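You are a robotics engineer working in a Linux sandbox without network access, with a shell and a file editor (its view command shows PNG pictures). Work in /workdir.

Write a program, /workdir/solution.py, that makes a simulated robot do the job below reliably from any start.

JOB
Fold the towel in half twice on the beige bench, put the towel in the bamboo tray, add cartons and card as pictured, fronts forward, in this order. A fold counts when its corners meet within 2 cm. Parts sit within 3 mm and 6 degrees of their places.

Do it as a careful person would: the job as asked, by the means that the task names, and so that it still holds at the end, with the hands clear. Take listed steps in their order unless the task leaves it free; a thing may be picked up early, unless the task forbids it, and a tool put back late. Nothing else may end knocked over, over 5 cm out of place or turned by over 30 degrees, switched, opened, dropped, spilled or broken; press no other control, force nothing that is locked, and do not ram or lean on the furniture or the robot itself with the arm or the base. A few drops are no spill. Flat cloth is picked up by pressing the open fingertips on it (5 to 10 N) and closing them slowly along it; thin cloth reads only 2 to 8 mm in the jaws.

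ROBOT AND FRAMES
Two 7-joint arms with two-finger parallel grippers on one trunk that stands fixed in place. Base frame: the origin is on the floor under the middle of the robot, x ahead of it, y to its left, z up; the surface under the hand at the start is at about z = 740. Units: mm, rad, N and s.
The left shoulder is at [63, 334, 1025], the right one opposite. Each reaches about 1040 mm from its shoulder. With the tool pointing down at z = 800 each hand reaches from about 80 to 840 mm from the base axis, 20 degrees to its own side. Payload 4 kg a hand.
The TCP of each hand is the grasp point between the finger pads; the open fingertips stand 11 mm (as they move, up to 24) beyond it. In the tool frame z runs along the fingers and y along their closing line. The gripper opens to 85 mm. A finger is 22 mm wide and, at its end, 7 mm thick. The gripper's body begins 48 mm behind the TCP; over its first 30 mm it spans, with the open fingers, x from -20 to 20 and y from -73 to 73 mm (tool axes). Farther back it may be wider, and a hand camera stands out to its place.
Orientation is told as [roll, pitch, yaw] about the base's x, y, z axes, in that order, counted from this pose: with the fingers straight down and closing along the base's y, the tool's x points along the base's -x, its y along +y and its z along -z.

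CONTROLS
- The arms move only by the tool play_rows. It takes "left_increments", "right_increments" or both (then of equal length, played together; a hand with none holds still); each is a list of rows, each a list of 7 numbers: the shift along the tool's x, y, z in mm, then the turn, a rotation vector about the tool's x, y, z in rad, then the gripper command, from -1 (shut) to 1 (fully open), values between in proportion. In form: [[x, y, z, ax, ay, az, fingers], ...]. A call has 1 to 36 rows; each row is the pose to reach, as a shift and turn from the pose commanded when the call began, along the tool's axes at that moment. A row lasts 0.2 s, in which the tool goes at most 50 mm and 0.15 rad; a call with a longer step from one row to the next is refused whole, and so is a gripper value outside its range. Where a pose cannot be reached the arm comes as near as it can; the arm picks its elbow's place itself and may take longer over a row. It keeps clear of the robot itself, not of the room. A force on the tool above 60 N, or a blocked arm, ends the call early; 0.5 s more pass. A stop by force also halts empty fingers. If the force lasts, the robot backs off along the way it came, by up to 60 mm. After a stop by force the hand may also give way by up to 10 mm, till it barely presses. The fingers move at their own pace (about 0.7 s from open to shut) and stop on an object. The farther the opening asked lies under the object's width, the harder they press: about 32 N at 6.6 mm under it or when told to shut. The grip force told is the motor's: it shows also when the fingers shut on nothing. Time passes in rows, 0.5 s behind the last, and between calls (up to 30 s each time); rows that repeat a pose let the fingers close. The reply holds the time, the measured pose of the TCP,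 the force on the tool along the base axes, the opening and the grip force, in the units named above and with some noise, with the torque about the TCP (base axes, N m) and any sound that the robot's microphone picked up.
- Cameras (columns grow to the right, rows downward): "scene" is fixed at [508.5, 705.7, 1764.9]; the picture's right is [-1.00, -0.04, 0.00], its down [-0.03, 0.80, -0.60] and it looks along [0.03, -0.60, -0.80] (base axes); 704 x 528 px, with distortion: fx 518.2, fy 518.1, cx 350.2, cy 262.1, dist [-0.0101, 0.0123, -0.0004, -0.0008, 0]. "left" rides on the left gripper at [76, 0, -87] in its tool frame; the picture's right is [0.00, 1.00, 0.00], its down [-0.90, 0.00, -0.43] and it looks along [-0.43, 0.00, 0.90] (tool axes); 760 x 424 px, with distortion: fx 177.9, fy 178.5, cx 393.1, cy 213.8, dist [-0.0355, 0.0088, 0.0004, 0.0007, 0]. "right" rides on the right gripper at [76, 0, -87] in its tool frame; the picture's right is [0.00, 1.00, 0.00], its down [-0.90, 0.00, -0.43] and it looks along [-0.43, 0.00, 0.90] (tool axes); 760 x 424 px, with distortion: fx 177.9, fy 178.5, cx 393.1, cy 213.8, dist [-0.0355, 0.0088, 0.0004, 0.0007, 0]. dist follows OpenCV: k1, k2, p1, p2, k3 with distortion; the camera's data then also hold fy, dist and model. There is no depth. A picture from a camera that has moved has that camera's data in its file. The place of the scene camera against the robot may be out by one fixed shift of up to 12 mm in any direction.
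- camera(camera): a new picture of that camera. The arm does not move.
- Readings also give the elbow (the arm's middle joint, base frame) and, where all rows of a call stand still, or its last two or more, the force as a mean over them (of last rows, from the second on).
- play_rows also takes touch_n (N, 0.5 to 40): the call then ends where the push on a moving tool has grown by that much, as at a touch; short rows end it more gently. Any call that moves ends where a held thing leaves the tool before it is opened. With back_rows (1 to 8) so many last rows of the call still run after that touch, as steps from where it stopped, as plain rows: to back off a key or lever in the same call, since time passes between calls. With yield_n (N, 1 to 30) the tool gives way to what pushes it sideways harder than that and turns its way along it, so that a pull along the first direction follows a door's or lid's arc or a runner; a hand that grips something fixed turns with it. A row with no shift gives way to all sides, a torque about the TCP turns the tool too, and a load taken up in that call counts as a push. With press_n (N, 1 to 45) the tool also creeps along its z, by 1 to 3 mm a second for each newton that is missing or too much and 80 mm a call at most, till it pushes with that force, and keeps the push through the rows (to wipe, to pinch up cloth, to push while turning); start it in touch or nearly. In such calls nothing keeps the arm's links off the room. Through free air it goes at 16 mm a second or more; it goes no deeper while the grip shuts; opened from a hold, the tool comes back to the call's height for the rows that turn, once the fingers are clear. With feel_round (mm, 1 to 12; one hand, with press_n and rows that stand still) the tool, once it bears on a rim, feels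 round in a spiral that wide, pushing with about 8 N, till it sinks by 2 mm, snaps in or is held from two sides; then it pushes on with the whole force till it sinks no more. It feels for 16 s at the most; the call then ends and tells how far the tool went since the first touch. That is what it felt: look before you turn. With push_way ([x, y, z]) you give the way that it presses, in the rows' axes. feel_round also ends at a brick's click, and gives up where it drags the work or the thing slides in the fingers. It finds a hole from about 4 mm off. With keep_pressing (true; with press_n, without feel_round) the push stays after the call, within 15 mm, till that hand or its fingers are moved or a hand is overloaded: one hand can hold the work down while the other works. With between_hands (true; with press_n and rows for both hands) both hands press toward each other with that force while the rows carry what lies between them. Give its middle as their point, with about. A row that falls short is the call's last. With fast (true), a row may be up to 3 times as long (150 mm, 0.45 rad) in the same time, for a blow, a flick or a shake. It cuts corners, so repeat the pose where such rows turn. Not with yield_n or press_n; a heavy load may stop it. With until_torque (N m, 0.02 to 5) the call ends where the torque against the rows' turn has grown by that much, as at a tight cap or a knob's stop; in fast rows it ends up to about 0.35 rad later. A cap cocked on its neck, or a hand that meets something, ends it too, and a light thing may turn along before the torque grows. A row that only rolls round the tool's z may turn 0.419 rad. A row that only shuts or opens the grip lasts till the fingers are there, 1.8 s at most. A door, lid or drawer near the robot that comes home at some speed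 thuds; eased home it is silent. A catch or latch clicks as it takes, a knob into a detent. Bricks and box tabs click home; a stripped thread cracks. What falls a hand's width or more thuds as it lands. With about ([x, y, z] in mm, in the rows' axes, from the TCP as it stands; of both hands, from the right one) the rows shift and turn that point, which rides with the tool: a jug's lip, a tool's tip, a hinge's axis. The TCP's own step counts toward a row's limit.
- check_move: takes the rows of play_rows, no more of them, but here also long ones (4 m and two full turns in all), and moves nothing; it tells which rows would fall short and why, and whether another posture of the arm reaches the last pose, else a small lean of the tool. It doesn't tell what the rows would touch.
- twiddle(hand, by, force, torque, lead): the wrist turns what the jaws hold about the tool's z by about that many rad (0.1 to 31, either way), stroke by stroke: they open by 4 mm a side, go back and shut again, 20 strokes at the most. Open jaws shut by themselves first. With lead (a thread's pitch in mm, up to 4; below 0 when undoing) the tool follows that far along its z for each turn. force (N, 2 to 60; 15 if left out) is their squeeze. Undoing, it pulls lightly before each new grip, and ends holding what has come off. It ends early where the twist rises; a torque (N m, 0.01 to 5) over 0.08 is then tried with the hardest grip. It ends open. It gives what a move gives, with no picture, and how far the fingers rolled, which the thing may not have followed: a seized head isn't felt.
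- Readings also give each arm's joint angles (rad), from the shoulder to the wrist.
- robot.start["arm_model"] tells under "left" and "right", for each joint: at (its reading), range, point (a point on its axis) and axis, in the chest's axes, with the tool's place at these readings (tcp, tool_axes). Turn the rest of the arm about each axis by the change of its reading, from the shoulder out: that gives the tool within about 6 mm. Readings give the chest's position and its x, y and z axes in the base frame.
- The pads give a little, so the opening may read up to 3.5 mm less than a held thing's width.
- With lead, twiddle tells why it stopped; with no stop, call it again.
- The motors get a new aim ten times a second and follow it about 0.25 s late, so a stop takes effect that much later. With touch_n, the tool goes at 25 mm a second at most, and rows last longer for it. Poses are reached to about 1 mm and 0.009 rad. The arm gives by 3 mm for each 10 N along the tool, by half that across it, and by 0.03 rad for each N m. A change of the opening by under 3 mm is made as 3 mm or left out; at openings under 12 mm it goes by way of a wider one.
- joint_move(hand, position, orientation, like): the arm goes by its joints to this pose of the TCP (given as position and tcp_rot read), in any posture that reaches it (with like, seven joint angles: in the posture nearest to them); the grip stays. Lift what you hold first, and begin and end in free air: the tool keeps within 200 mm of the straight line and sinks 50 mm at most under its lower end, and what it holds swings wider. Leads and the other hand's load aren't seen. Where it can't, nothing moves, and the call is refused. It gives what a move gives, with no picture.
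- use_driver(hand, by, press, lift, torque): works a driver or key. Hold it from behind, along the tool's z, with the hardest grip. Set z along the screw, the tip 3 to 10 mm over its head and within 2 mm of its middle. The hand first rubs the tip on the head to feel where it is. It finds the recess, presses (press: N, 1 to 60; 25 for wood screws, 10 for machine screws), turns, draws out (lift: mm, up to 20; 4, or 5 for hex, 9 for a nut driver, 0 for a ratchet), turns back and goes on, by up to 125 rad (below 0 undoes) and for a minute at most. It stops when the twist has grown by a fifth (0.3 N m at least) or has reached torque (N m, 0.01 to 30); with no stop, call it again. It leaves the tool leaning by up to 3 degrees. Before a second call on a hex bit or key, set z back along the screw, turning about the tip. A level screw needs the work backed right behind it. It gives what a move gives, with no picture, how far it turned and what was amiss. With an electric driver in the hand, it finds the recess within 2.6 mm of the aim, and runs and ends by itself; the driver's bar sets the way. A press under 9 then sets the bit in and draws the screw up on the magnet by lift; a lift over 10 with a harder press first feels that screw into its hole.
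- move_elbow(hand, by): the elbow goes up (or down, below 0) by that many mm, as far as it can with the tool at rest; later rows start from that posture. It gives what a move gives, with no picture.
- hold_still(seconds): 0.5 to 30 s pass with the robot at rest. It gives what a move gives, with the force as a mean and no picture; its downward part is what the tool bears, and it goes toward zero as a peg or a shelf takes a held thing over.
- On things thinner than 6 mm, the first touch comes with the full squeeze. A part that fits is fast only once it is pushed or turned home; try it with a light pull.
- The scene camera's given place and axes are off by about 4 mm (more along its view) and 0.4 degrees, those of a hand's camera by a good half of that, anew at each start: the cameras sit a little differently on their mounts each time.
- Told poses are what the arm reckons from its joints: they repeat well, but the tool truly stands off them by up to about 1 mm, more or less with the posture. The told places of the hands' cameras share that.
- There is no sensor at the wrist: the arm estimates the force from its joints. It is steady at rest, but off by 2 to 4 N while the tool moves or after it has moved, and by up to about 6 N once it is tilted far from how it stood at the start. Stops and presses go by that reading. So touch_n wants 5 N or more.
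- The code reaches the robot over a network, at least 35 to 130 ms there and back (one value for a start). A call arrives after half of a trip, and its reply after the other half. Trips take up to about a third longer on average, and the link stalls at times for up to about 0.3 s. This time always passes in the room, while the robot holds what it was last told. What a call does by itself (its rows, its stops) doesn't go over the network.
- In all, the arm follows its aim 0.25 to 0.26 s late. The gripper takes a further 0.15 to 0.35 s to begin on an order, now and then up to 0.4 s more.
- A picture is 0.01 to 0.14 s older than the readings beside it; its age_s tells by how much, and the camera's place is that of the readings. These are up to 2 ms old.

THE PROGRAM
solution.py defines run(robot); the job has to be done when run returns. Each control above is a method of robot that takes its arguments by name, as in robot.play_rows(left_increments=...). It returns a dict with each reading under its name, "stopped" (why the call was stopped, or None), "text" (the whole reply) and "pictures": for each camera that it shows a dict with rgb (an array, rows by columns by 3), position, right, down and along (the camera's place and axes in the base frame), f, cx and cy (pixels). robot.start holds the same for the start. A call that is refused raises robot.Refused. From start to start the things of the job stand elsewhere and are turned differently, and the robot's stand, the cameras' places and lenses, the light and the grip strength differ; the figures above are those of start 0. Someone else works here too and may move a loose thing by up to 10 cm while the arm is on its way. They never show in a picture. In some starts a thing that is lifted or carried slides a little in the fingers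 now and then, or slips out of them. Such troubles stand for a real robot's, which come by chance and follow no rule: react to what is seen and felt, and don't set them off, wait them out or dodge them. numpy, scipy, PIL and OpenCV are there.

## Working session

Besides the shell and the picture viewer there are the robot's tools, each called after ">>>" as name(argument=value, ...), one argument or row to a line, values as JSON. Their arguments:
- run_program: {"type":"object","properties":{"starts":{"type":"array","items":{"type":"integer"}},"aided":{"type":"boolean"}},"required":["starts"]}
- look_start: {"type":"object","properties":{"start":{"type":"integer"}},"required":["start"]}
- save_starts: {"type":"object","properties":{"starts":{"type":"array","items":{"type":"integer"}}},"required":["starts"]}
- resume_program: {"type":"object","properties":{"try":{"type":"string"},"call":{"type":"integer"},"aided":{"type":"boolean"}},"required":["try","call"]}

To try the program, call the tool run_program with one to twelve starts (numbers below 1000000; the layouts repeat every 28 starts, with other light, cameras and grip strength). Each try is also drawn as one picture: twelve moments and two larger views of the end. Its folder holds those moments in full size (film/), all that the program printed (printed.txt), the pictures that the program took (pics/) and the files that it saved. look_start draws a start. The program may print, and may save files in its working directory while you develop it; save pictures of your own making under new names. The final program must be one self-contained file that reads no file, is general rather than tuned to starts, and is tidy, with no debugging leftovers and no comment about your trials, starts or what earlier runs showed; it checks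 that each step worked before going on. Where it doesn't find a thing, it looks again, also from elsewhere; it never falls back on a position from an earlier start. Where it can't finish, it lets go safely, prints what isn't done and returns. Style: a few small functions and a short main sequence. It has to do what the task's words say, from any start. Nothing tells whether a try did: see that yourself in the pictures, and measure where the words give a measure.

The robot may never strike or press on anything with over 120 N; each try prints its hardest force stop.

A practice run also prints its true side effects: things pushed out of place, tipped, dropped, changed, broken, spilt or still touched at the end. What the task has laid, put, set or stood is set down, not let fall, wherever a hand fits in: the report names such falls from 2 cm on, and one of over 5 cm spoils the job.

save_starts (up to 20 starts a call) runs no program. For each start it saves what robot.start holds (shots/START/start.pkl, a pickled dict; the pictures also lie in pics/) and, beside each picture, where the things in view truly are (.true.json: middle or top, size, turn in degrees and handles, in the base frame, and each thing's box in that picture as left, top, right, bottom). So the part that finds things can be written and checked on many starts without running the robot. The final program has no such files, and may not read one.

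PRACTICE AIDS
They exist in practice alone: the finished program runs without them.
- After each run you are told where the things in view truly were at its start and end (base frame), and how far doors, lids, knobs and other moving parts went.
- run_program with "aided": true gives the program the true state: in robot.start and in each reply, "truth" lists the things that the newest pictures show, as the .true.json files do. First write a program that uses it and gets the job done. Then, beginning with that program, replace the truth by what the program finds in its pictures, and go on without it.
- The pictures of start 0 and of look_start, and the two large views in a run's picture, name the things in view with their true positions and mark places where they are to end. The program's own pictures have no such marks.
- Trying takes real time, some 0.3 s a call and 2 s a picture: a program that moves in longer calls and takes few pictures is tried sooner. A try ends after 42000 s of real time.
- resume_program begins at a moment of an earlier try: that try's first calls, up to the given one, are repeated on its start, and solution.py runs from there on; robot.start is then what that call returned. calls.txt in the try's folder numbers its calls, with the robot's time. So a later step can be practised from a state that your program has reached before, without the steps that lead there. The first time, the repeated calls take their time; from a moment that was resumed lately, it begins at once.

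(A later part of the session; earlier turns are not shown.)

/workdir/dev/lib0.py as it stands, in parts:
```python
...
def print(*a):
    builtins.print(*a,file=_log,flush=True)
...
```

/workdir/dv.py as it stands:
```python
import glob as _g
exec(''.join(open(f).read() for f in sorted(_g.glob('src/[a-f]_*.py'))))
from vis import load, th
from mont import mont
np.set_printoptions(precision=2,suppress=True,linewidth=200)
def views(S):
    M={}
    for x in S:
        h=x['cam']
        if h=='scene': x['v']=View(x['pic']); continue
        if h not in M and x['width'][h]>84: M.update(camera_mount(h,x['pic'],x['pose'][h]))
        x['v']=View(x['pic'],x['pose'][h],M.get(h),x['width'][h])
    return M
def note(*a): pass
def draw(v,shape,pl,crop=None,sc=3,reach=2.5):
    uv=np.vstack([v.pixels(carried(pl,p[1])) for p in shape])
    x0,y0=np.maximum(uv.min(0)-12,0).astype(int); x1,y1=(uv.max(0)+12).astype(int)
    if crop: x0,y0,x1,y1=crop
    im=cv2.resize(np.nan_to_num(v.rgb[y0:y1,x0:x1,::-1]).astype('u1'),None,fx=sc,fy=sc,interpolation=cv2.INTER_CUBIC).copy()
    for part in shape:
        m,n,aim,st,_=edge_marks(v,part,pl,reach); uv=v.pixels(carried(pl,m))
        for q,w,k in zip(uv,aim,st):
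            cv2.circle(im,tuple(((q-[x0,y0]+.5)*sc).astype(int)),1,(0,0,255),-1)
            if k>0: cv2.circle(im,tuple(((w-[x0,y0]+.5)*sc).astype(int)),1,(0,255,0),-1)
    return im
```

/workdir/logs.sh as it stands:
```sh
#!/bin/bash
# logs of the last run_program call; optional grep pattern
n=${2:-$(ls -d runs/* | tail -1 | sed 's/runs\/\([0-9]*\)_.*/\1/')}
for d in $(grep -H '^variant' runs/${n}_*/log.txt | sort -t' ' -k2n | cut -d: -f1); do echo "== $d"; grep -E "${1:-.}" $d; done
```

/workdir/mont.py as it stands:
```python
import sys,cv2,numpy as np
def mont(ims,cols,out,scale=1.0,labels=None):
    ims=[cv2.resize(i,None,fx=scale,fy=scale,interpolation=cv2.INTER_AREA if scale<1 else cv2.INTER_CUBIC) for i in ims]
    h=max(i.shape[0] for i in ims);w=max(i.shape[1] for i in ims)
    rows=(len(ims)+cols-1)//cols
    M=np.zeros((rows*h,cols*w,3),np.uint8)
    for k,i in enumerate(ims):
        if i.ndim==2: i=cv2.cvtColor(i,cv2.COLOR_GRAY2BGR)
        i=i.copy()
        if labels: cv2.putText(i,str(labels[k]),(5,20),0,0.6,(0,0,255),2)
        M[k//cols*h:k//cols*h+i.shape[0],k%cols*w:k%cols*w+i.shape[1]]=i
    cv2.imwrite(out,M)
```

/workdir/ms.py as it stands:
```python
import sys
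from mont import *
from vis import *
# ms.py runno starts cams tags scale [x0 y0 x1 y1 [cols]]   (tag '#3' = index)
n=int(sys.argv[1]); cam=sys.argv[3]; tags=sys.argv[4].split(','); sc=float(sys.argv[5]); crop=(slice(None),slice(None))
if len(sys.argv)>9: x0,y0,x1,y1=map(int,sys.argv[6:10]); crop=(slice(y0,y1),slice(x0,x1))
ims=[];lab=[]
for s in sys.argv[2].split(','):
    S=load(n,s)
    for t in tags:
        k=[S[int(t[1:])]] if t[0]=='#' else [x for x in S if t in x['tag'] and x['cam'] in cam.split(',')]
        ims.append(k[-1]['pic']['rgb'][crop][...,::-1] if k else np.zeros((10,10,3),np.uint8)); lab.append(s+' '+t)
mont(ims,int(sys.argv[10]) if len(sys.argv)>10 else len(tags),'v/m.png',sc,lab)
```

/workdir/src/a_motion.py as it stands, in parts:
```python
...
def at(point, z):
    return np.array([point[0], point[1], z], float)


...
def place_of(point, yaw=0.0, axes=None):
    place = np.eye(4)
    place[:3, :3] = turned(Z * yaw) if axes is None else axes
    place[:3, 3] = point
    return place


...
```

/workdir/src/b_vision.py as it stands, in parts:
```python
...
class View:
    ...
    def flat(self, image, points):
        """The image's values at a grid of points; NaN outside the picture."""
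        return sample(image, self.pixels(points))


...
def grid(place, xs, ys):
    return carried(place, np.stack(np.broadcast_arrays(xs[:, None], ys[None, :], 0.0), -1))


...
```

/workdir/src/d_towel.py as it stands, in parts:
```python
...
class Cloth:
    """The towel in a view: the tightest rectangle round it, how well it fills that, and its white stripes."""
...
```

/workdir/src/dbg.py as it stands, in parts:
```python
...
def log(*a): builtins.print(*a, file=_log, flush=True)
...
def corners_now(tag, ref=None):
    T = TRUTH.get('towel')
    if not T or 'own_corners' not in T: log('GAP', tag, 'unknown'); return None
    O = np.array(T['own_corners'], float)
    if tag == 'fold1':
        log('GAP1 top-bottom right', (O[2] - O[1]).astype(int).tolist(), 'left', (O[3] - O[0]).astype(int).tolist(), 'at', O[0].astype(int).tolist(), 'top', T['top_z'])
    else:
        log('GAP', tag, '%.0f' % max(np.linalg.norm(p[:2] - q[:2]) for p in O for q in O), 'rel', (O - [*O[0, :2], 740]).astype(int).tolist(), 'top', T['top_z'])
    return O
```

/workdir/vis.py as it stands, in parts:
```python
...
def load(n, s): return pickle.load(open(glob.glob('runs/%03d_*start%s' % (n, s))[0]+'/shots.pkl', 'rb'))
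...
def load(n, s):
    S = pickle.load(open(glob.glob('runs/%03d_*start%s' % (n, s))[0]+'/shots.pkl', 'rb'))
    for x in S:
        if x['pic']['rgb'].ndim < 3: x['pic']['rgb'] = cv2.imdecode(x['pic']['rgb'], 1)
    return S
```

>>> run_program(
  starts=[0,1,2,5,7,9,14,15,16,21,22,23],
  aided=true,
)

```text
start 0: the program ran to its end; ended at 136 s after 56 calls; force stops 0; side effects: none; picture: runs/019_start0/film.png
truly, at the start (base frame, mm): towel middle [617.0, 112.0, 743.0], its own corners [[423.0, 222.0, 745.0], [506.0, -81.0, 743.0], [812.0, 5.0, 743.0], [728.0, 306.0, 743.0]], 100% lying open; beige bench top [815.0, -30.0, 740.0], turned -90.0 degrees; bamboo tray top [573.0, -252.0, 745.0], turned -90.0 degrees; price card middle [474.0, -442.0, 776.0], turned 169.0 degrees; small cream carton middle [756.0, -421.0, 785.0], turned 124.0 degrees; large wash carton middle [592.0, -397.0, 807.0], turned -86.0 degrees; price card rest middle [474.0, -442.0, 751.0], turned 169.0 degrees; bamboo tray middle [594.0, -252.0, 755.0], turned -90.0 degrees
truly, at the end (base frame, mm): towel middle [554.0, -248.0, 761.0], its own corners [[591.0, -149.0, 778.0], [605.0, -171.0, 765.0], [567.0, -157.0, 774.0], [591.0, -159.0, 773.0]], 25% lying open; beige bench top [815.0, -30.0, 740.0], turned -90.0 degrees; bamboo tray top [573.0, -252.0, 745.0], turned -90.0 degrees; price card middle [474.0, -442.0, 776.0], turned 169.0 degrees; small cream carton middle [756.0, -421.0, 785.0], turned 124.0 degrees; large wash carton middle [592.0, -397.0, 807.0], turned -86.0 degrees; bamboo tray middle [594.0, -252.0, 755.0], turned -90.0 degrees; price card rest middle [474.0, -442.0, 751.0], turned 169.0 degrees

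start 1: the program ran to its end; ended at 118 s after 53 calls; force stops 0; side effects: none; picture: runs/019_start1/film.png
truly, at the start (base frame, mm): towel middle [524.0, 121.0, 743.0], its own corners [[333.0, 235.0, 745.0], [408.0, -69.0, 743.0], [716.0, 8.0, 743.0], [640.0, 312.0, 743.0]], 100% lying open; beige bench top [715.0, -30.0, 740.0], turned -90.0 degrees; bamboo tray top [473.0, -252.0, 745.0], turned -90.0 degrees; price card middle [403.0, -424.0, 776.0], turned 172.0 degrees; small cream carton middle [722.0, -379.0, 785.0], turned 31.0 degrees; large wash carton middle [497.0, -431.0, 807.0], turned 138.0 degrees; price card rest middle [403.0, -424.0, 751.0], turned 172.0 degrees; header card middle [715.0, -689.0, 841.0], turned 0.0 degrees; bamboo tray middle [494.0, -252.0, 755.0], turned -90.0 degrees; lane divider middle [715.0, -730.0, 798.0], turned 0.0 degrees; card rest middle [715.0, -710.0, 755.0], turned 0.0 degrees; new bud box middle [630.0, -835.0, 778.0], turned -86.0 degrees
truly, at the end (base frame, mm): towel middle [479.0, -245.0, 762.0], its own corners [[537.0, -154.0, 751.0], [557.0, -184.0, 769.0], [545.0, -167.0, 763.0], [549.0, -182.0, 753.0]], 24% lying open; beige bench top [715.0, -30.0, 740.0], turned -90.0 degrees; bamboo tray top [473.0, -252.0, 745.0], turned -90.0 degrees; price card middle [403.0, -424.0, 776.0], turned 172.0 degrees; small cream carton middle [722.0, -379.0, 785.0], turned 31.0 degrees; large wash carton middle [497.0, -431.0, 807.0], turned 138.0 degrees; bamboo tray middle [493.0, -252.0, 755.0], turned -90.0 degrees; price card rest middle [403.0, -424.0, 751.0], turned 172.0 degrees

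start 2: the program ran to its end; ended at 118 s after 54 calls; force stops 0; side effects: none; picture: runs/019_start2/film.png
truly, at the start (base frame, mm): towel middle [651.0, 139.0, 743.0], its own corners [[453.0, 239.0, 745.0], [549.0, -59.0, 743.0], [851.0, 40.0, 743.0], [753.0, 337.0, 743.0]], 100% lying open; beige bench top [815.0, -30.0, 740.0], turned -90.0 degrees; bamboo tray top [573.0, -252.0, 745.0], turned -90.0 degrees; price card middle [493.0, -417.0, 776.0], turned -179.0 degrees; small cream carton middle [596.0, -431.0, 785.0], turned 150.0 degrees; large wash carton middle [499.0, -487.0, 807.0], turned -133.0 degrees; price card rest middle [493.0, -418.0, 751.0], turned -179.0 degrees; header card middle [815.0, -689.0, 841.0], turned 0.0 degrees; bamboo tray middle [594.0, -252.0, 755.0], turned -90.0 degrees; card rest middle [815.0, -710.0, 755.0], turned 0.0 degrees; new bud box middle [730.0, -835.0, 778.0], turned -86.0 degrees
truly, at the end (base frame, mm): towel middle [549.0, 265.0, 755.0], its own corners [[611.0, 344.0, 743.0], [608.0, 352.0, 770.0], [613.0, 361.0, 764.0], [615.0, 346.0, 748.0]], 25% lying open; bamboo tray top [573.0, -252.0, 745.0], turned -90.0 degrees; price card middle [493.0, -417.0, 776.0], turned -179.0 degrees; small cream carton middle [596.0, -431.0, 785.0], turned 150.0 degrees; large wash carton middle [499.0, -487.0, 807.0], turned -133.0 degrees; bamboo tray middle [594.0, -252.0, 755.0], turned -90.0 degrees
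NOT DONE not all layers of the towel were pinched up

start 5: the program ran to its end; ended at 120 s after 59 calls; force stops 0; side effects: none; picture: runs/019_start5/film.png
truly, at the start (base frame, mm): towel middle [650.0, 209.0, 743.0], its own corners [[480.0, 353.0, 745.0], [505.0, 40.0, 743.0], [822.0, 67.0, 743.0], [795.0, 379.0, 743.0]], 100% lying open; beige bench top [865.0, 20.0, 740.0], turned -90.0 degrees; bamboo tray top [623.0, -202.0, 745.0], turned -90.0 degrees; price card middle [555.0, -375.0, 776.0], turned 157.0 degrees; small cream carton middle [759.0, -373.0, 785.0], turned 21.0 degrees; large wash carton middle [654.0, -386.0, 807.0], turned -5.0 degrees
truly, at the end (base frame, mm): towel middle [604.0, -195.0, 762.0], its own corners [[639.0, -103.0, 767.0], [673.0, -119.0, 764.0], [644.0, -98.0, 776.0], [649.0, -107.0, 762.0]], 23% lying open; beige bench top [865.0, 20.0, 740.0], turned -90.0 degrees; bamboo tray top [623.0, -202.0, 745.0], turned -90.0 degrees; price card middle [555.0, -375.0, 776.0], turned 157.0 degrees; small cream carton middle [759.0, -373.0, 785.0], turned 21.0 degrees; large wash carton middle [654.0, -386.0, 807.0], turned -5.0 degrees; bamboo tray middle [644.0, -202.0, 755.0], turned -90.0 degrees; price card rest middle [555.0, -375.0, 751.0], turned 157.0 degrees

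start 7: the program ran to its end; ended at 122 s after 56 calls; force stops 0; side effects: none; picture: runs/019_start7/film.png
truly, at the start (base frame, mm): towel middle [504.0, 204.0, 743.0], its own corners [[318.0, 326.0, 745.0], [381.0, 18.0, 743.0], [692.0, 84.0, 743.0], [627.0, 390.0, 743.0]], 100% lying open; beige bench top [665.0, 20.0, 740.0], turned -90.0 degrees; bamboo tray top [423.0, -202.0, 745.0], turned -90.0 degrees; price card middle [328.0, -382.0, 776.0], turned -167.0 degrees; small cream carton middle [472.0, -424.0, 785.0], turned -136.0 degrees; large wash carton middle [609.0, -399.0, 807.0], turned -103.0 degrees; new bud box middle [580.0, -785.0, 778.0], turned -86.0 degrees; bamboo tray middle [444.0, -202.0, 755.0], turned -90.0 degrees; leaflet middle [865.0, -66.0, 873.0], turned -78.0 degrees; header card middle [665.0, -639.0, 841.0], turned 0.0 degrees
truly, at the end (base frame, mm): towel middle [427.0, -209.0, 762.0], its own corners [[493.0, -137.0, 748.0], [487.0, -130.0, 772.0], [488.0, -116.0, 765.0], [498.0, -134.0, 753.0]], 24% lying open; beige bench top [665.0, 20.0, 740.0], turned -90.0 degrees; bamboo tray top [423.0, -202.0, 745.0], turned -90.0 degrees; price card middle [328.0, -382.0, 776.0], turned -167.0 degrees; small cream carton middle [472.0, -424.0, 785.0], turned -136.0 degrees; large wash carton middle [609.0, -399.0, 807.0], turned -103.0 degrees; bamboo tray middle [444.0, -202.0, 755.0], turned -90.0 degrees; price card rest middle [328.0, -382.0, 751.0], turned -167.0 degrees

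start 9: the program ran to its end; ended at 126 s after 59 calls; force stops 0; side effects: none; picture: runs/019_start9/film.png
truly, at the start (base frame, mm): towel middle [494.0, 117.0, 743.0], its own corners [[324.0, 260.0, 745.0], [350.0, -53.0, 743.0], [667.0, -24.0, 743.0], [638.0, 288.0, 743.0]], 100% lying open; beige bench top [665.0, -80.0, 740.0], turned -90.0 degrees; bamboo tray top [423.0, -302.0, 745.0], turned -90.0 degrees; price card middle [330.0, -455.0, 776.0], turned -166.0 degrees; small cream carton middle [513.0, -485.0, 785.0], turned -134.0 degrees; large wash carton middle [638.0, -426.0, 807.0], turned 122.0 degrees; price card rest middle [330.0, -455.0, 751.0], turned -166.0 degrees; bamboo tray middle [444.0, -302.0, 755.0], turned -90.0 degrees; header card middle [665.0, -739.0, 841.0], turned 0.0 degrees; lane divider middle [665.0, -780.0, 798.0], turned 0.0 degrees; card rest middle [665.0, -760.0, 755.0], turned 0.0 degrees
truly, at the end (base frame, mm): towel middle [408.0, -298.0, 765.0], its own corners [[448.0, -204.0, 764.0], [452.0, -217.0, 772.0], [444.0, -202.0, 773.0], [452.0, -210.0, 764.0]], 20% lying open; beige bench top [665.0, -80.0, 740.0], turned -90.0 degrees; bamboo tray top [423.0, -302.0, 745.0], turned -90.0 degrees; price card middle [330.0, -455.0, 776.0], turned -166.0 degrees; small cream carton middle [513.0, -485.0, 785.0], turned -134.0 degrees; large wash carton middle [638.0, -426.0, 807.0], turned 122.0 degrees; bamboo tray middle [444.0, -302.0, 755.0], turned -90.0 degrees; price card rest middle [330.0, -455.0, 751.0], turned -166.0 degrees

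start 14: the program ran to its end; ended at 18 s after 15 calls; force stops 0; side effects: none; picture: runs/019_start14/film.png
truly, at the start (base frame, mm): towel middle [747.0, 225.0, 743.0], its own corners [[573.0, 363.0, 745.0], [608.0, 51.0, 743.0], [923.0, 89.0, 743.0], [887.0, 399.0, 743.0]], 100% lying open; beige bench top [865.0, 70.0, 740.0], turned -90.0 degrees; bamboo tray top [623.0, -152.0, 745.0], turned -90.0 degrees; price card middle [521.0, -297.0, 776.0], turned -176.0 degrees; small cream carton middle [690.0, -330.0, 785.0], turned 152.0 degrees; large wash carton middle [504.0, -381.0, 807.0], turned 176.0 degrees; price card rest middle [521.0, -297.0, 751.0], turned -176.0 degrees; bamboo tray middle [644.0, -152.0, 755.0], turned -90.0 degrees
truly, at the end (base frame, mm): towel middle [747.0, 225.0, 743.0], its own corners [[573.0, 363.0, 745.0], [608.0, 51.0, 743.0], [923.0, 89.0, 743.0], [887.0, 399.0, 743.0]], 100% lying open; beige bench top [865.0, 70.0, 740.0], turned -90.0 degrees; bamboo tray top [623.0, -152.0, 745.0], turned -90.0 degrees; price card middle [521.0, -297.0, 776.0], turned -176.0 degrees; small cream carton middle [690.0, -330.0, 785.0], turned 152.0 degrees; large wash carton middle [504.0, -381.0, 807.0], turned 176.0 degrees; bamboo tray middle [644.0, -152.0, 755.0], turned -90.0 degrees; price card rest middle [521.0, -297.0, 751.0], turned -176.0 degrees
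NOT DONE the towel was not seen whole

start 15: the program ran to its end; ended at 24 s after 16 calls; force stops 0; side effects: none; picture: runs/019_start15/film.png
truly, at the start (base frame, mm): towel middle [677.0, 185.0, 743.0], its own corners [[532.0, 354.0, 745.0], [508.0, 41.0, 743.0], [825.0, 18.0, 743.0], [847.0, 330.0, 743.0]], 100% lying open; beige bench top [865.0, 20.0, 740.0], turned -90.0 degrees; bamboo tray top [623.0, -202.0, 745.0], turned -90.0 degrees; price card middle [544.0, -380.0, 776.0], turned -177.0 degrees; small cream carton middle [765.0, -378.0, 785.0], turned -124.0 degrees; large wash carton middle [665.0, -380.0, 807.0], turned -45.0 degrees; bamboo tray middle [644.0, -202.0, 755.0], turned -90.0 degrees
truly, at the end (base frame, mm): towel middle [677.0, 185.0, 743.0], its own corners [[532.0, 354.0, 745.0], [508.0, 41.0, 743.0], [825.0, 18.0, 743.0], [847.0, 330.0, 743.0]], 100% lying open; beige bench top [865.0, 20.0, 740.0], turned -90.0 degrees; bamboo tray top [623.0, -202.0, 745.0], turned -90.0 degrees; price card middle [544.0, -380.0, 776.0], turned -177.0 degrees; small cream carton middle [765.0, -378.0, 785.0], turned -124.0 degrees; large wash carton middle [665.0, -380.0, 807.0], turned -45.0 degrees; bamboo tray middle [644.0, -202.0, 755.0], turned -90.0 degrees; price card rest middle [544.0, -380.0, 751.0], turned -177.0 degrees; leaflet middle [1059.0, -142.0, 873.0], turned -108.0 degrees
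NOT DONE the towel was not seen whole

start 16: the program ran to its end; ended at 127 s after 56 calls; force stops 0; side effects: none; picture: runs/019_start16/film.png
truly, at the start (base frame, mm): towel middle [487.0, 307.0, 743.0], its own corners [[293.0, 415.0, 745.0], [377.0, 113.0, 743.0], [683.0, 200.0, 743.0], [597.0, 501.0, 743.0]], 100% lying open; beige bench top [665.0, 120.0, 740.0], turned -90.0 degrees; bamboo tray top [423.0, -102.0, 745.0], turned -90.0 degrees; price card middle [314.0, -299.0, 776.0], turned 179.0 degrees; small cream carton middle [660.0, -177.0, 785.0], turned -142.0 degrees; large wash carton middle [526.0, -267.0, 807.0], turned 1.0 degrees; bamboo tray middle [444.0, -102.0, 755.0], turned -90.0 degrees; price card rest middle [314.0, -299.0, 751.0], turned 179.0 degrees; header card middle [665.0, -539.0, 841.0], turned 0.0 degrees
truly, at the end (base frame, mm): towel middle [405.0, -98.0, 764.0], its own corners [[443.0, -3.0, 772.0], [464.0, -25.0, 767.0], [444.0, -5.0, 777.0], [452.0, -9.0, 769.0]], 22% lying open; beige bench top [665.0, 120.0, 740.0], turned -90.0 degrees; bamboo tray top [423.0, -102.0, 745.0], turned -90.0 degrees; price card middle [314.0, -299.0, 776.0], turned 179.0 degrees; small cream carton middle [660.0, -177.0, 785.0], turned -142.0 degrees; large wash carton middle [526.0, -267.0, 807.0], turned 1.0 degrees; bamboo tray middle [443.0, -102.0, 755.0], turned -90.0 degrees; price card rest middle [314.0, -299.0, 751.0], turned 179.0 degrees

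start 21: the program ran to its end; ended at 121 s after 55 calls; force stops 0; side effects: none; picture: runs/019_start21/film.png
truly, at the start (base frame, mm): towel middle [448.0, 75.0, 743.0], its own corners [[290.0, 231.0, 745.0], [291.0, -83.0, 743.0], [609.0, -80.0, 743.0], [606.0, 233.0, 743.0]], 100% lying open; beige bench top [665.0, -30.0, 740.0], turned -90.0 degrees; bamboo tray top [423.0, -252.0, 745.0], turned -90.0 degrees; price card middle [313.0, -409.0, 776.0], turned -176.0 degrees; small cream carton middle [763.0, -422.0, 785.0], turned 20.0 degrees; large wash carton middle [449.0, -456.0, 807.0], turned 78.0 degrees; header card middle [665.0, -689.0, 841.0], turned 0.0 degrees; card rest middle [665.0, -710.0, 755.0], turned 0.0 degrees; price card rest middle [313.0, -409.0, 751.0], turned -176.0 degrees; bamboo tray middle [444.0, -252.0, 755.0], turned -90.0 degrees; new bud box middle [580.0, -835.0, 778.0], turned -86.0 degrees; new bud box middle [668.0, -835.0, 778.0], turned 93.0 degrees; new bud box middle [756.0, -835.0, 778.0], turned -96.0 degrees
truly, at the end (base frame, mm): towel middle [430.0, -243.0, 762.0], its own corners [[493.0, -154.0, 748.0], [482.0, -165.0, 770.0], [480.0, -154.0, 768.0], [488.0, -170.0, 754.0]], 23% lying open; beige bench top [665.0, -30.0, 740.0], turned -90.0 degrees; bamboo tray top [423.0, -252.0, 745.0], turned -90.0 degrees; price card middle [313.0, -409.0, 776.0], turned -176.0 degrees; small cream carton middle [763.0, -422.0, 785.0], turned 20.0 degrees; large wash carton middle [449.0, -456.0, 807.0], turned 78.0 degrees; bamboo tray middle [444.0, -252.0, 755.0], turned -90.0 degrees; price card rest middle [313.0, -409.0, 751.0], turned -176.0 degrees

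start 22: the program ran to its end; ended at 127 s after 62 calls; force stops 0; side effects: none; picture: runs/019_start22/film.png
truly, at the start (base frame, mm): towel middle [567.0, 288.0, 743.0], its own corners [[367.0, 386.0, 745.0], [468.0, 89.0, 743.0], [768.0, 192.0, 743.0], [666.0, 488.0, 743.0]], 100% lying open; beige bench top [715.0, 120.0, 740.0], turned -90.0 degrees; bamboo tray top [473.0, -102.0, 745.0], turned -90.0 degrees; price card middle [448.0, -254.0, 776.0], turned 164.0 degrees; small cream carton middle [695.0, -156.0, 785.0], turned 4.0 degrees; large wash carton middle [575.0, -275.0, 807.0], turned 112.0 degrees; price card rest middle [448.0, -255.0, 751.0], turned 164.0 degrees; bamboo tray middle [494.0, -102.0, 755.0], turned -90.0 degrees; header card middle [715.0, -539.0, 841.0], turned 0.0 degrees
truly, at the end (base frame, mm): towel middle [471.0, -104.0, 762.0], its own corners [[537.0, -24.0, 748.0], [538.0, -31.0, 767.0], [534.0, -16.0, 758.0], [533.0, -34.0, 754.0]], 23% lying open; beige bench top [715.0, 120.0, 740.0], turned -90.0 degrees; bamboo tray top [473.0, -102.0, 745.0], turned -90.0 degrees; price card middle [448.0, -254.0, 776.0], turned 164.0 degrees; small cream carton middle [695.0, -156.0, 785.0], turned 4.0 degrees; large wash carton middle [575.0, -275.0, 807.0], turned 112.0 degrees; bamboo tray middle [494.0, -102.0, 755.0], turned -90.0 degrees; price card rest middle [448.0, -255.0, 751.0], turned 164.0 degrees

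start 23: the program ran to its end; ended at 132 s after 59 calls; force stops 0; side effects: none; picture: runs/019_start23/film.png
truly, at the start (base frame, mm): towel middle [612.0, 263.0, 743.0], its own corners [[449.0, 414.0, 745.0], [460.0, 101.0, 743.0], [777.0, 113.0, 743.0], [765.0, 426.0, 743.0]], 100% lying open; beige bench top [765.0, 120.0, 740.0], turned -90.0 degrees; bamboo tray top [523.0, -102.0, 745.0], turned -90.0 degrees; price card middle [431.0, -292.0, 776.0], turned 169.0 degrees; small cream carton middle [548.0, -267.0, 785.0], turned -158.0 degrees; large wash carton middle [704.0, -269.0, 807.0], turned 51.0 degrees; price card rest middle [431.0, -292.0, 751.0], turned 169.0 degrees; bamboo tray middle [544.0, -102.0, 755.0], turned -90.0 degrees; header card middle [765.0, -539.0, 841.0], turned 0.0 degrees
truly, at the end (base frame, mm): towel middle [555.0, -32.0, 768.0], its own corners [[567.0, 54.0, 743.0], [582.0, 57.0, 763.0], [556.0, 63.0, 745.0], [576.0, 53.0, 745.0]], 24% lying open; beige bench top [765.0, 120.0, 740.0], turned -90.0 degrees; bamboo tray top [523.0, -102.0, 745.0], turned -90.0 degrees; price card middle [431.0, -292.0, 776.0], turned 169.0 degrees; small cream carton middle [548.0, -267.0, 785.0], turned -158.0 degrees; large wash carton middle [704.0, -269.0, 807.0], turned 51.0 degrees; bamboo tray middle [544.0, -102.0, 755.0], turned -90.0 degrees; price card rest middle [431.0, -292.0, 751.0], turned 169.0 degrees; leaflet middle [942.0, -97.0, 873.0], turned -87.0 degrees
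```

```bash
cd /workdir && ./logs.sh 'GAP|# par|> pinch|# slide|# in tray|NOT|# lean' | sed "s/'m': 3, 'sk': 12, //; s/top-bottom//" | cut -c1-120 | awk '/^==/{printf "\n%s ",$2; next} /^> pinch/{printf " w=%s",$4; next} /^# lean/{printf " %s",$0; next} {printf "\n   %s",$0}'
```

```text
runs/019_start22/log.txt 
   # par {'off': 0, 'mode': 2, 'q': 50, 'W': 70, 'F': 10}
   # slide 734.3446299194205 [512.6 250.1] w=3.10
   GAP1  right [0, 0, 7] left [3, -1, 5] at [517, 360, 743] top 757.0 w=8.40
   GAP fold2 23 rel [[0, 0, 3], [1, 8, 21], [0, 22, 12], [3, -1, 8]] top 770.0 # lean 0 w=16.40
   GAP pinch3 22 rel [[0, 0, 3], [-5, 8, 22], [-4, 21, 11], [3, 0, 8]] top 787.0
   GAP over 19 rel [[0, 0, 8], [1, 0, 23], [-2, 12, 14], [-4, -7, 13]] top 840.0
   GAP tray 18 rel [[0, 0, 8], [1, -7, 27], [-3, 8, 18], [-4, -10, 14]] top 792.0
   # in tray [-4.   1.3] 3.7 moved [-0.1 -0. ]
runs/019_start14/log.txt 
   # par {'off': 15, 'mode': 2, 'q': 50, 'W': 70, 'F': 10}
   ! NOT DONE the towel was not seen whole
runs/019_start1/log.txt 
   # par {'off': 25, 'mode': 2, 'q': 40, 'W': 55, 'F': 10} w=4.40
   GAP1  right [-6, -7, 6] left [7, -7, 5] at [516, 334, 743] top 758.0 w=7.60
   GAP fold2 21 rel [[0, 0, 3], [16, -5, 25], [4, 12, 24], [8, -6, 7]] top 786.0 # lean 0 w=14.00
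   GAP pinch3 18 rel [[0, 0, 3], [15, -7, 29], [4, 7, 31], [8, -6, 8]] top 791.0
   GAP over 34 rel [[0, 0, 33], [15, -30, 25], [0, -16, 24], [4, -30, 15]] top 843.0
   GAP tray 36 rel [[0, 0, 11], [20, -30, 29], [8, -13, 23], [12, -28, 13]] top 797.0
   # in tray [ 4.7 15.5] -0.1 moved [-0.   0.2]
runs/019_start21/log.txt 
   # par {'off': 35, 'mode': 2, 'q': 40, 'W': 55, 'F': 10} w=3.60
   GAP1  right [3, 1, 6] left [4, -1, 5] at [516, 331, 743] top 754.0 w=9.60
   GAP fold2 48 rel [[0, 0, 3], [0, -38, 53], [7, 9, 39], [4, 0, 8]] top 797.0 # lean 0 w=19.20
   GAP pinch3 11 rel [[0, 0, 3], [6, -4, 41], [6, 7, 40], [5, 0, 8]] top 796.0
   GAP over 21 rel [[0, 0, 14], [-18, -9, 31], [-21, 0, 28], [-11, -17, 15]] top 844.0
   GAP tray 18 rel [[0, 0, 8], [-11, -11, 30], [-13, 0, 28], [-5, -16, 14]] top 798.0
   # in tray [ 0.4 18.9] 1.4 moved [ 0.3 -0.3]
runs/019_start15/log.txt 
   # par {'off': 0, 'mode': 2, 'q': 60, 'W': 85, 'F': 10}
   ! NOT DONE the towel was not seen whole
runs/019_start23/log.txt 
   # par {'off': 15, 'mode': 2, 'q': 60, 'W': 85, 'F': 10} w=5.30
   GAP1  right [-2, -5, 6] left [10, -4, 4] at [550, 365, 743] top 757.0 w=6.90
   GAP fold2 26 rel [[0, 0, 3], [14, -1, 21], [2, 21, 10], [9, -4, 7]] top 770.0 # lean 27 w=8.50
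   GAP pinch3 26 rel [[0, 0, 3], [15, 0, 21], [-1, 20, 10], [10, -3, 7]] top 773.0
   GAP over 26 rel [[0, 0, 3], [14, 4, 17], [-9, 16, 9], [10, 1, 6]] top 818.0
   GAP tray 27 rel [[0, 0, 3], [15, 3, 23], [-11, 9, 5], [9, -1, 5]] top 802.0
   # in tray [32.5 81.9] 27.8 moved [ 0.1 -0.3]
runs/019_start9/log.txt 
   # par {'off': 25, 'mode': 1, 'q': 40, 'W': 85, 'F': 10} w=4.00
   GAP1  right [4, 1, 6] left [4, 0, 5] at [514, 334, 743] top 754.0 w=8.10
   GAP fold2 17 rel [[0, 0, 3], [3, 6, 30], [2, 17, 22], [4, 0, 8]] top 787.0 # lean 0 w=14.80
   GAP pinch3 17 rel [[0, 0, 3], [9, 2, 26], [6, 16, 17], [4, 0, 9]] top 793.0
   GAP over 14 rel [[0, 0, 32], [1, -9, 41], [-6, 3, 39], [4, -5, 31]] top 855.0
   GAP tray 17 rel [[0, 0, 24], [4, -13, 32], [-4, 2, 33], [4, -6, 24]] top 804.0
   # in tray [-27.1   8.3] 23.7 moved [-0.   0.1]
runs/019_start16/log.txt 
   # par {'off': 35, 'mode': 1, 'q': 40, 'W': 85, 'F': 10} w=4.70
   GAP1  right [-7, -8, 6] left [9, -8, 5] at [512, 366, 743] top 755.0 w=10.10
   GAP fold2 19 rel [[0, 0, 3], [8, -10, 28], [-3, 6, 30], [9, -8, 8]] top 788.0 # lean 0 w=13.00
   GAP pinch3 29 rel [[0, 0, 3], [15, -19, 28], [1, 6, 21], [9, -8, 8]] top 795.0
   GAP over 28 rel [[0, 0, 36], [22, -17, 32], [1, -4, 41], [10, -6, 33]] top 856.0
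   GAP tray 30 rel [[0, 0, 32], [21, -22, 27], [1, -2, 37], [9, -6, 29]] top 805.0
   # in tray [-27.7  12.2] 8.7 moved [-0.3 -0.2]
runs/019_start5/log.txt 
   # par {'off': 0, 'mode': 1, 'q': 55, 'W': 70, 'F': 10} w=3.60
   GAP1  right [-7, -5, 6] left [5, -6, 5] at [659, 402, 743] top 755.0 w=7.90
   GAP fold2 145 rel [[0, 0, 3], [-104, -84, 29], [0, 17, 11], [5, -7, 8]] top 793.0 # lean 15 w=12.90
   GAP pinch3 138 rel [[0, 0, 3], [-105, -72, 52], [0, 17, 5], [4, -6, 8]] top 793.0
   GAP over 36 rel [[0, 0, 41], [32, -17, 39], [2, 0, 51], [9, -10, 40]] top 836.0
   GAP tray 38 rel [[0, 0, 27], [34, -16, 24], [5, 5, 36], [10, -4, 22]] top 795.0
   # in tray [-16.3  16.2] 10.4 moved [0.1 0.1]
runs/019_start0/log.txt 
   # par {'off': 15, 'mode': 1, 'q': 55, 'W': 70, 'F': 10} w=4.80
   GAP1  right [-14, -8, 6] left [7, -8, 5] at [616, 353, 743] top 758.0 w=8.40
   GAP fold2 28 rel [[0, 0, 3], [14, -8, 26], [-6, 12, 22], [7, -8, 8]] top 785.0 # lean 6 w=10.80
   GAP pinch3 32 rel [[0, 0, 3], [14, -12, 28], [-7, 12, 19], [7, -9, 8]] top 791.0
   GAP over 37 rel [[0, 0, 42], [14, -16, 32], [-23, -10, 37], [0, -10, 36]] top 853.0
   GAP tray 40 rel [[0, 0, 38], [14, -22, 25], [-24, -8, 34], [0, -10, 33]] top 794.0
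   # in tray [-25.4  16.7] 13.3 moved [-0.2  0.4]
runs/019_start2/log.txt 
   # par {'off': 25, 'mode': 2, 'q': 50, 'W': 70, 'F': 15}
   # slide 738.5233351918903 [611.  98.] w=4.80
   GAP1  right [4, 3, 7] left [5, 1, 5] at [612, 351, 743] top 757.0 w=7.50
   GAP fold2 18 rel [[0, 0, 3], [-3, 8, 30], [2, 18, 24], [4, 2, 8]] top 787.0 # lean 27 w=0.00
   ! NOT DONE not all layers of the towel were pinched up
runs/019_start7/log.txt 
   # par {'off': 35, 'mode': 2, 'q': 50, 'W': 70, 'F': 15} w=5.30
   GAP1  right [5, 1, 7] left [7, -1, 5] at [514, 332, 743] top 757.0 w=7.70
   GAP fold2 17 rel [[0, 0, 3], [-1, 2, 27], [-2, 15, 23], [6, 0, 8]] top 787.0 # lean 0 w=22.40
   GAP pinch3 15 rel [[0, 0, 3], [-2, -1, 34], [-3, 12, 33], [7, 1, 8]] top 804.0
   GAP over 24 rel [[0, 0, 8], [-4, 16, 23], [-3, 24, 15], [6, 3, 13]] top 852.0
   GAP tray 22 rel [[0, 0, 8], [-6, 7, 32], [-5, 21, 25], [5, 3, 13]] top 796.0
   # in tray [-5.1  2.3] 0.0 moved [0.2 0.4]
```

```bash
cd /workdir && cat > t_c.py <<'E'
exec(open('dv.py').read())
import sys,glob,re
run=int(sys.argv[1]); ims=[];lab=[]
ds=sorted(glob.glob('runs/%03d_*/log.txt'%run),key=lambda f:int(re.search(r'variant (\d+)',open(f).read()).group(1)))
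for f in ds:
    s=int(re.search(r'start(\d+)',f).group(1)); S=load(run,s); views(S)
    i=[i for i,x in enumerate(S) if x['tag']=='pinch3']
    ks=[[x for x in (S[:i[0]] if i else S) if x['cam']=='left'][-1],S[-1]]
    if not any(x['tag']=='arc3' for x in S): continue
    for x in ks:
        v=x['v']; c=Cloth(v,15)
        pts=grid(place_of(at(c.place[:3,3],760)),np.arange(120,-120,-.8),np.arange(120,-120,-.8))
        im=np.nan_to_num(v.flat(v.rgb,pts))[...,::-1]
        ims.append(np.clip(im*1.15,0,255).astype('u1')); lab.append('%d'%s)
mont(ims,6,'v/m.png',1,lab)
E
python3 t_c.py 19
```

```text
(no output)
```

View /workdir/v/m.png

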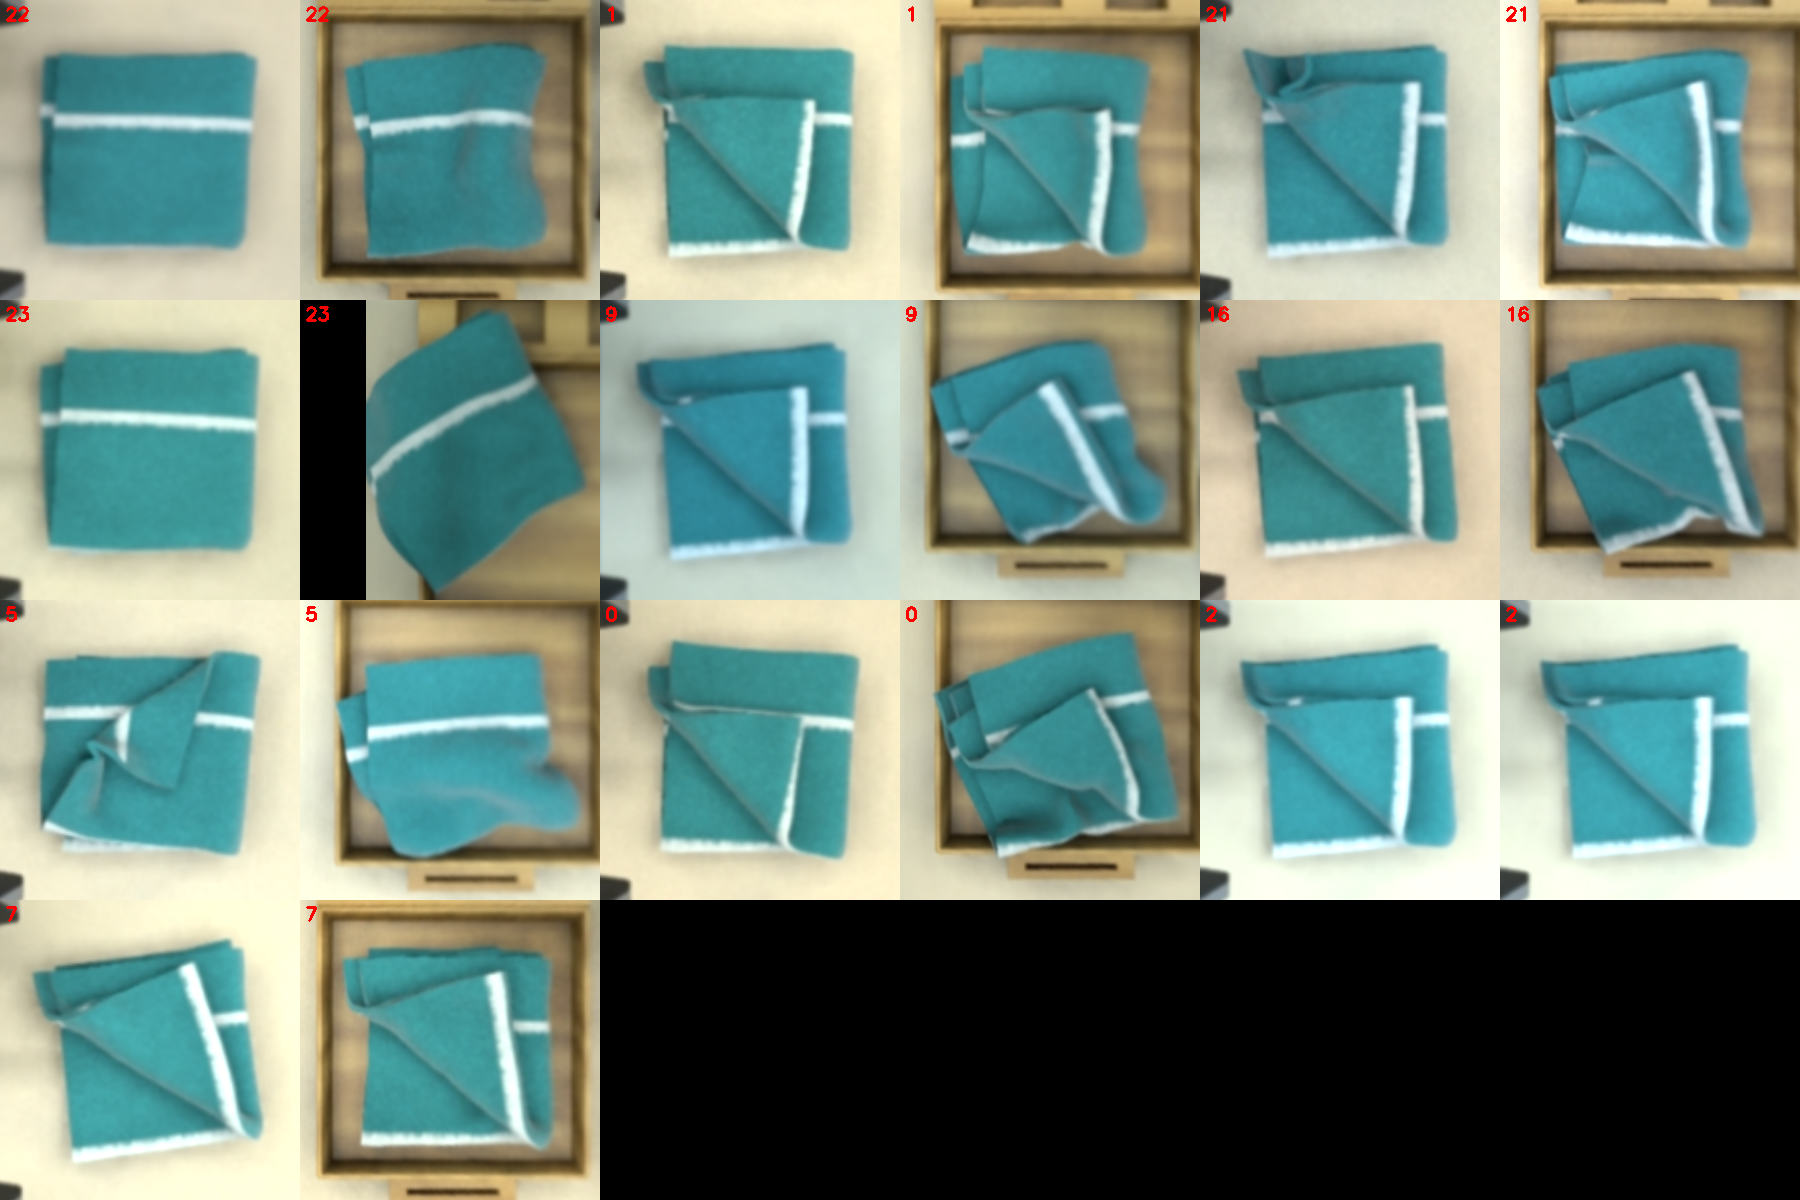

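```bash
cd /workdir && python3 ms.py 019 22,5,23,9 right arc1,arc2,arc3 2.2 280 0 560 170
```

```text
(no output)
```

View /workdir/v/m.png

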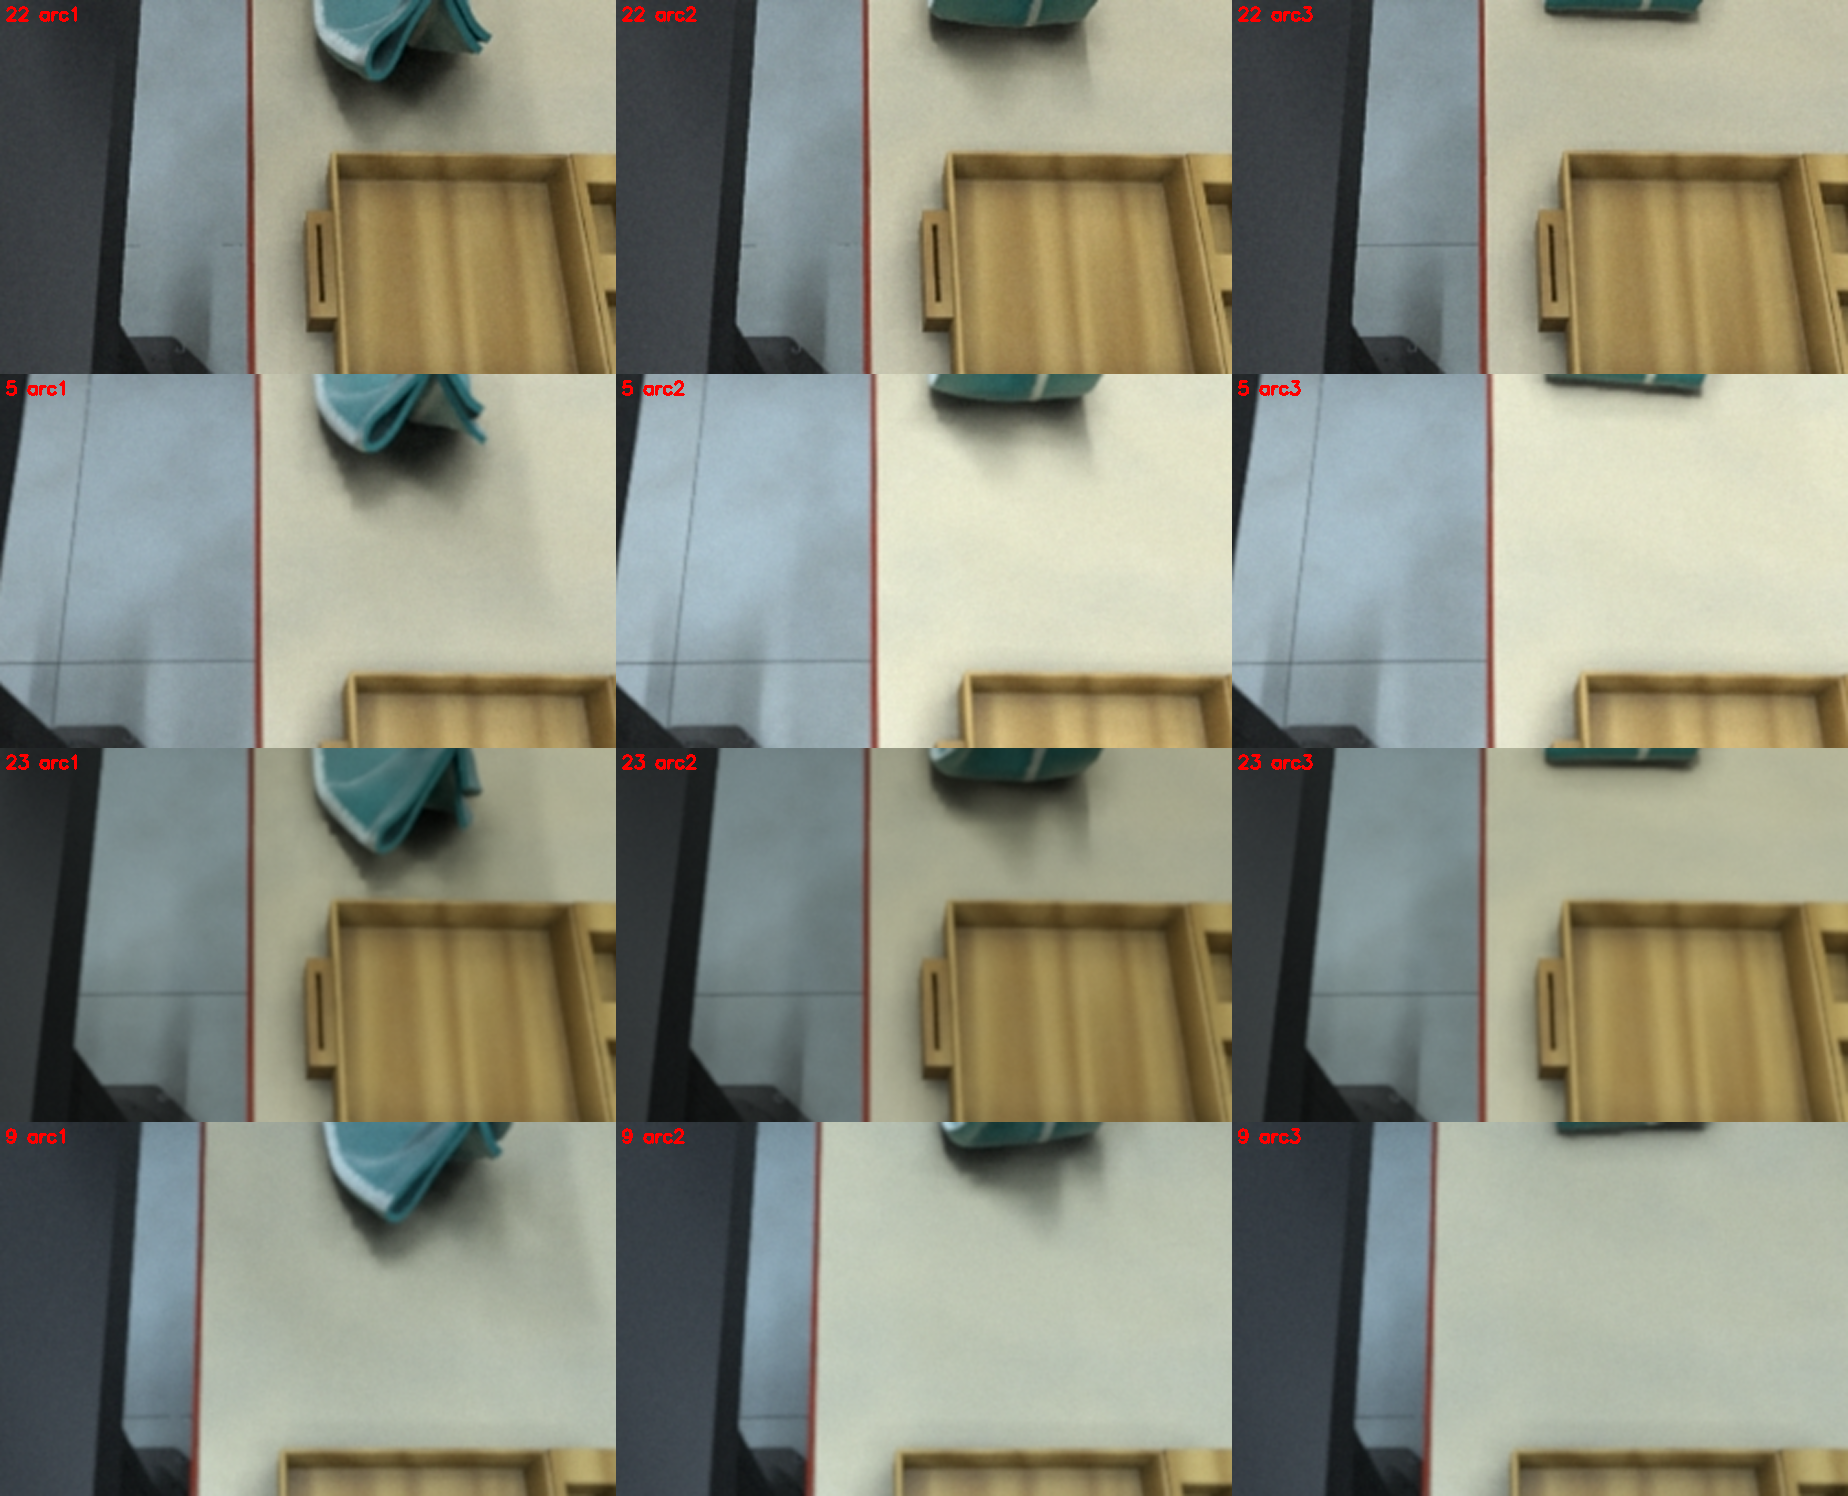

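```bash
cd /workdir && python3 - <<'E'
import re,glob
from vis import *
from mont import *
ds={int(re.search(r'variant (\d+)',open(f).read()).group(1)):int(re.search(r'start(\d+)',f).group(1)) for f in glob.glob('runs/014_*/log.txt')}
ims=[];lab=[]
for v in (6,7,8,9,10):
    S=load(14,ds[v]); print([(x['tag'],x['cam']) for x in S][-7:])
    for t,c in (('p1','left'),('p2','left'),('lay2','left'),('end2','left')):
        x=[k for k in S if k['tag']==t and k['cam']==c][-1]
        ims.append(x['pic']['rgb'][70:400,200:590][...,::-1]); lab.append('%d %s'%(v,t))
mont(ims,4,'v/m.png',1,lab)
E
```

```text
[('p0', 'left'), ('p1', 'left'), ('p2', 'left'), ('lay2', 'scene'), ('lay2', 'left'), ('end2', 'scene'), ('end2', 'left')]
[('p0', 'left'), ('p1', 'left'), ('p2', 'left'), ('lay2', 'scene'), ('lay2', 'left'), ('end2', 'scene'), ('end2', 'left')]
[('p0', 'left'), ('p1', 'left'), ('p2', 'left'), ('lay2', 'scene'), ('lay2', 'left'), ('end2', 'scene'), ('end2', 'left')]
[('p0', 'left'), ('p1', 'left'), ('p2', 'left'), ('lay2', 'scene'), ('lay2', 'left'), ('end2', 'scene'), ('end2', 'left')]
[('p0', 'left'), ('p1', 'left'), ('p2', 'left'), ('lay2', 'scene'), ('lay2', 'left'), ('end2', 'scene'), ('end2', 'left')]
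```

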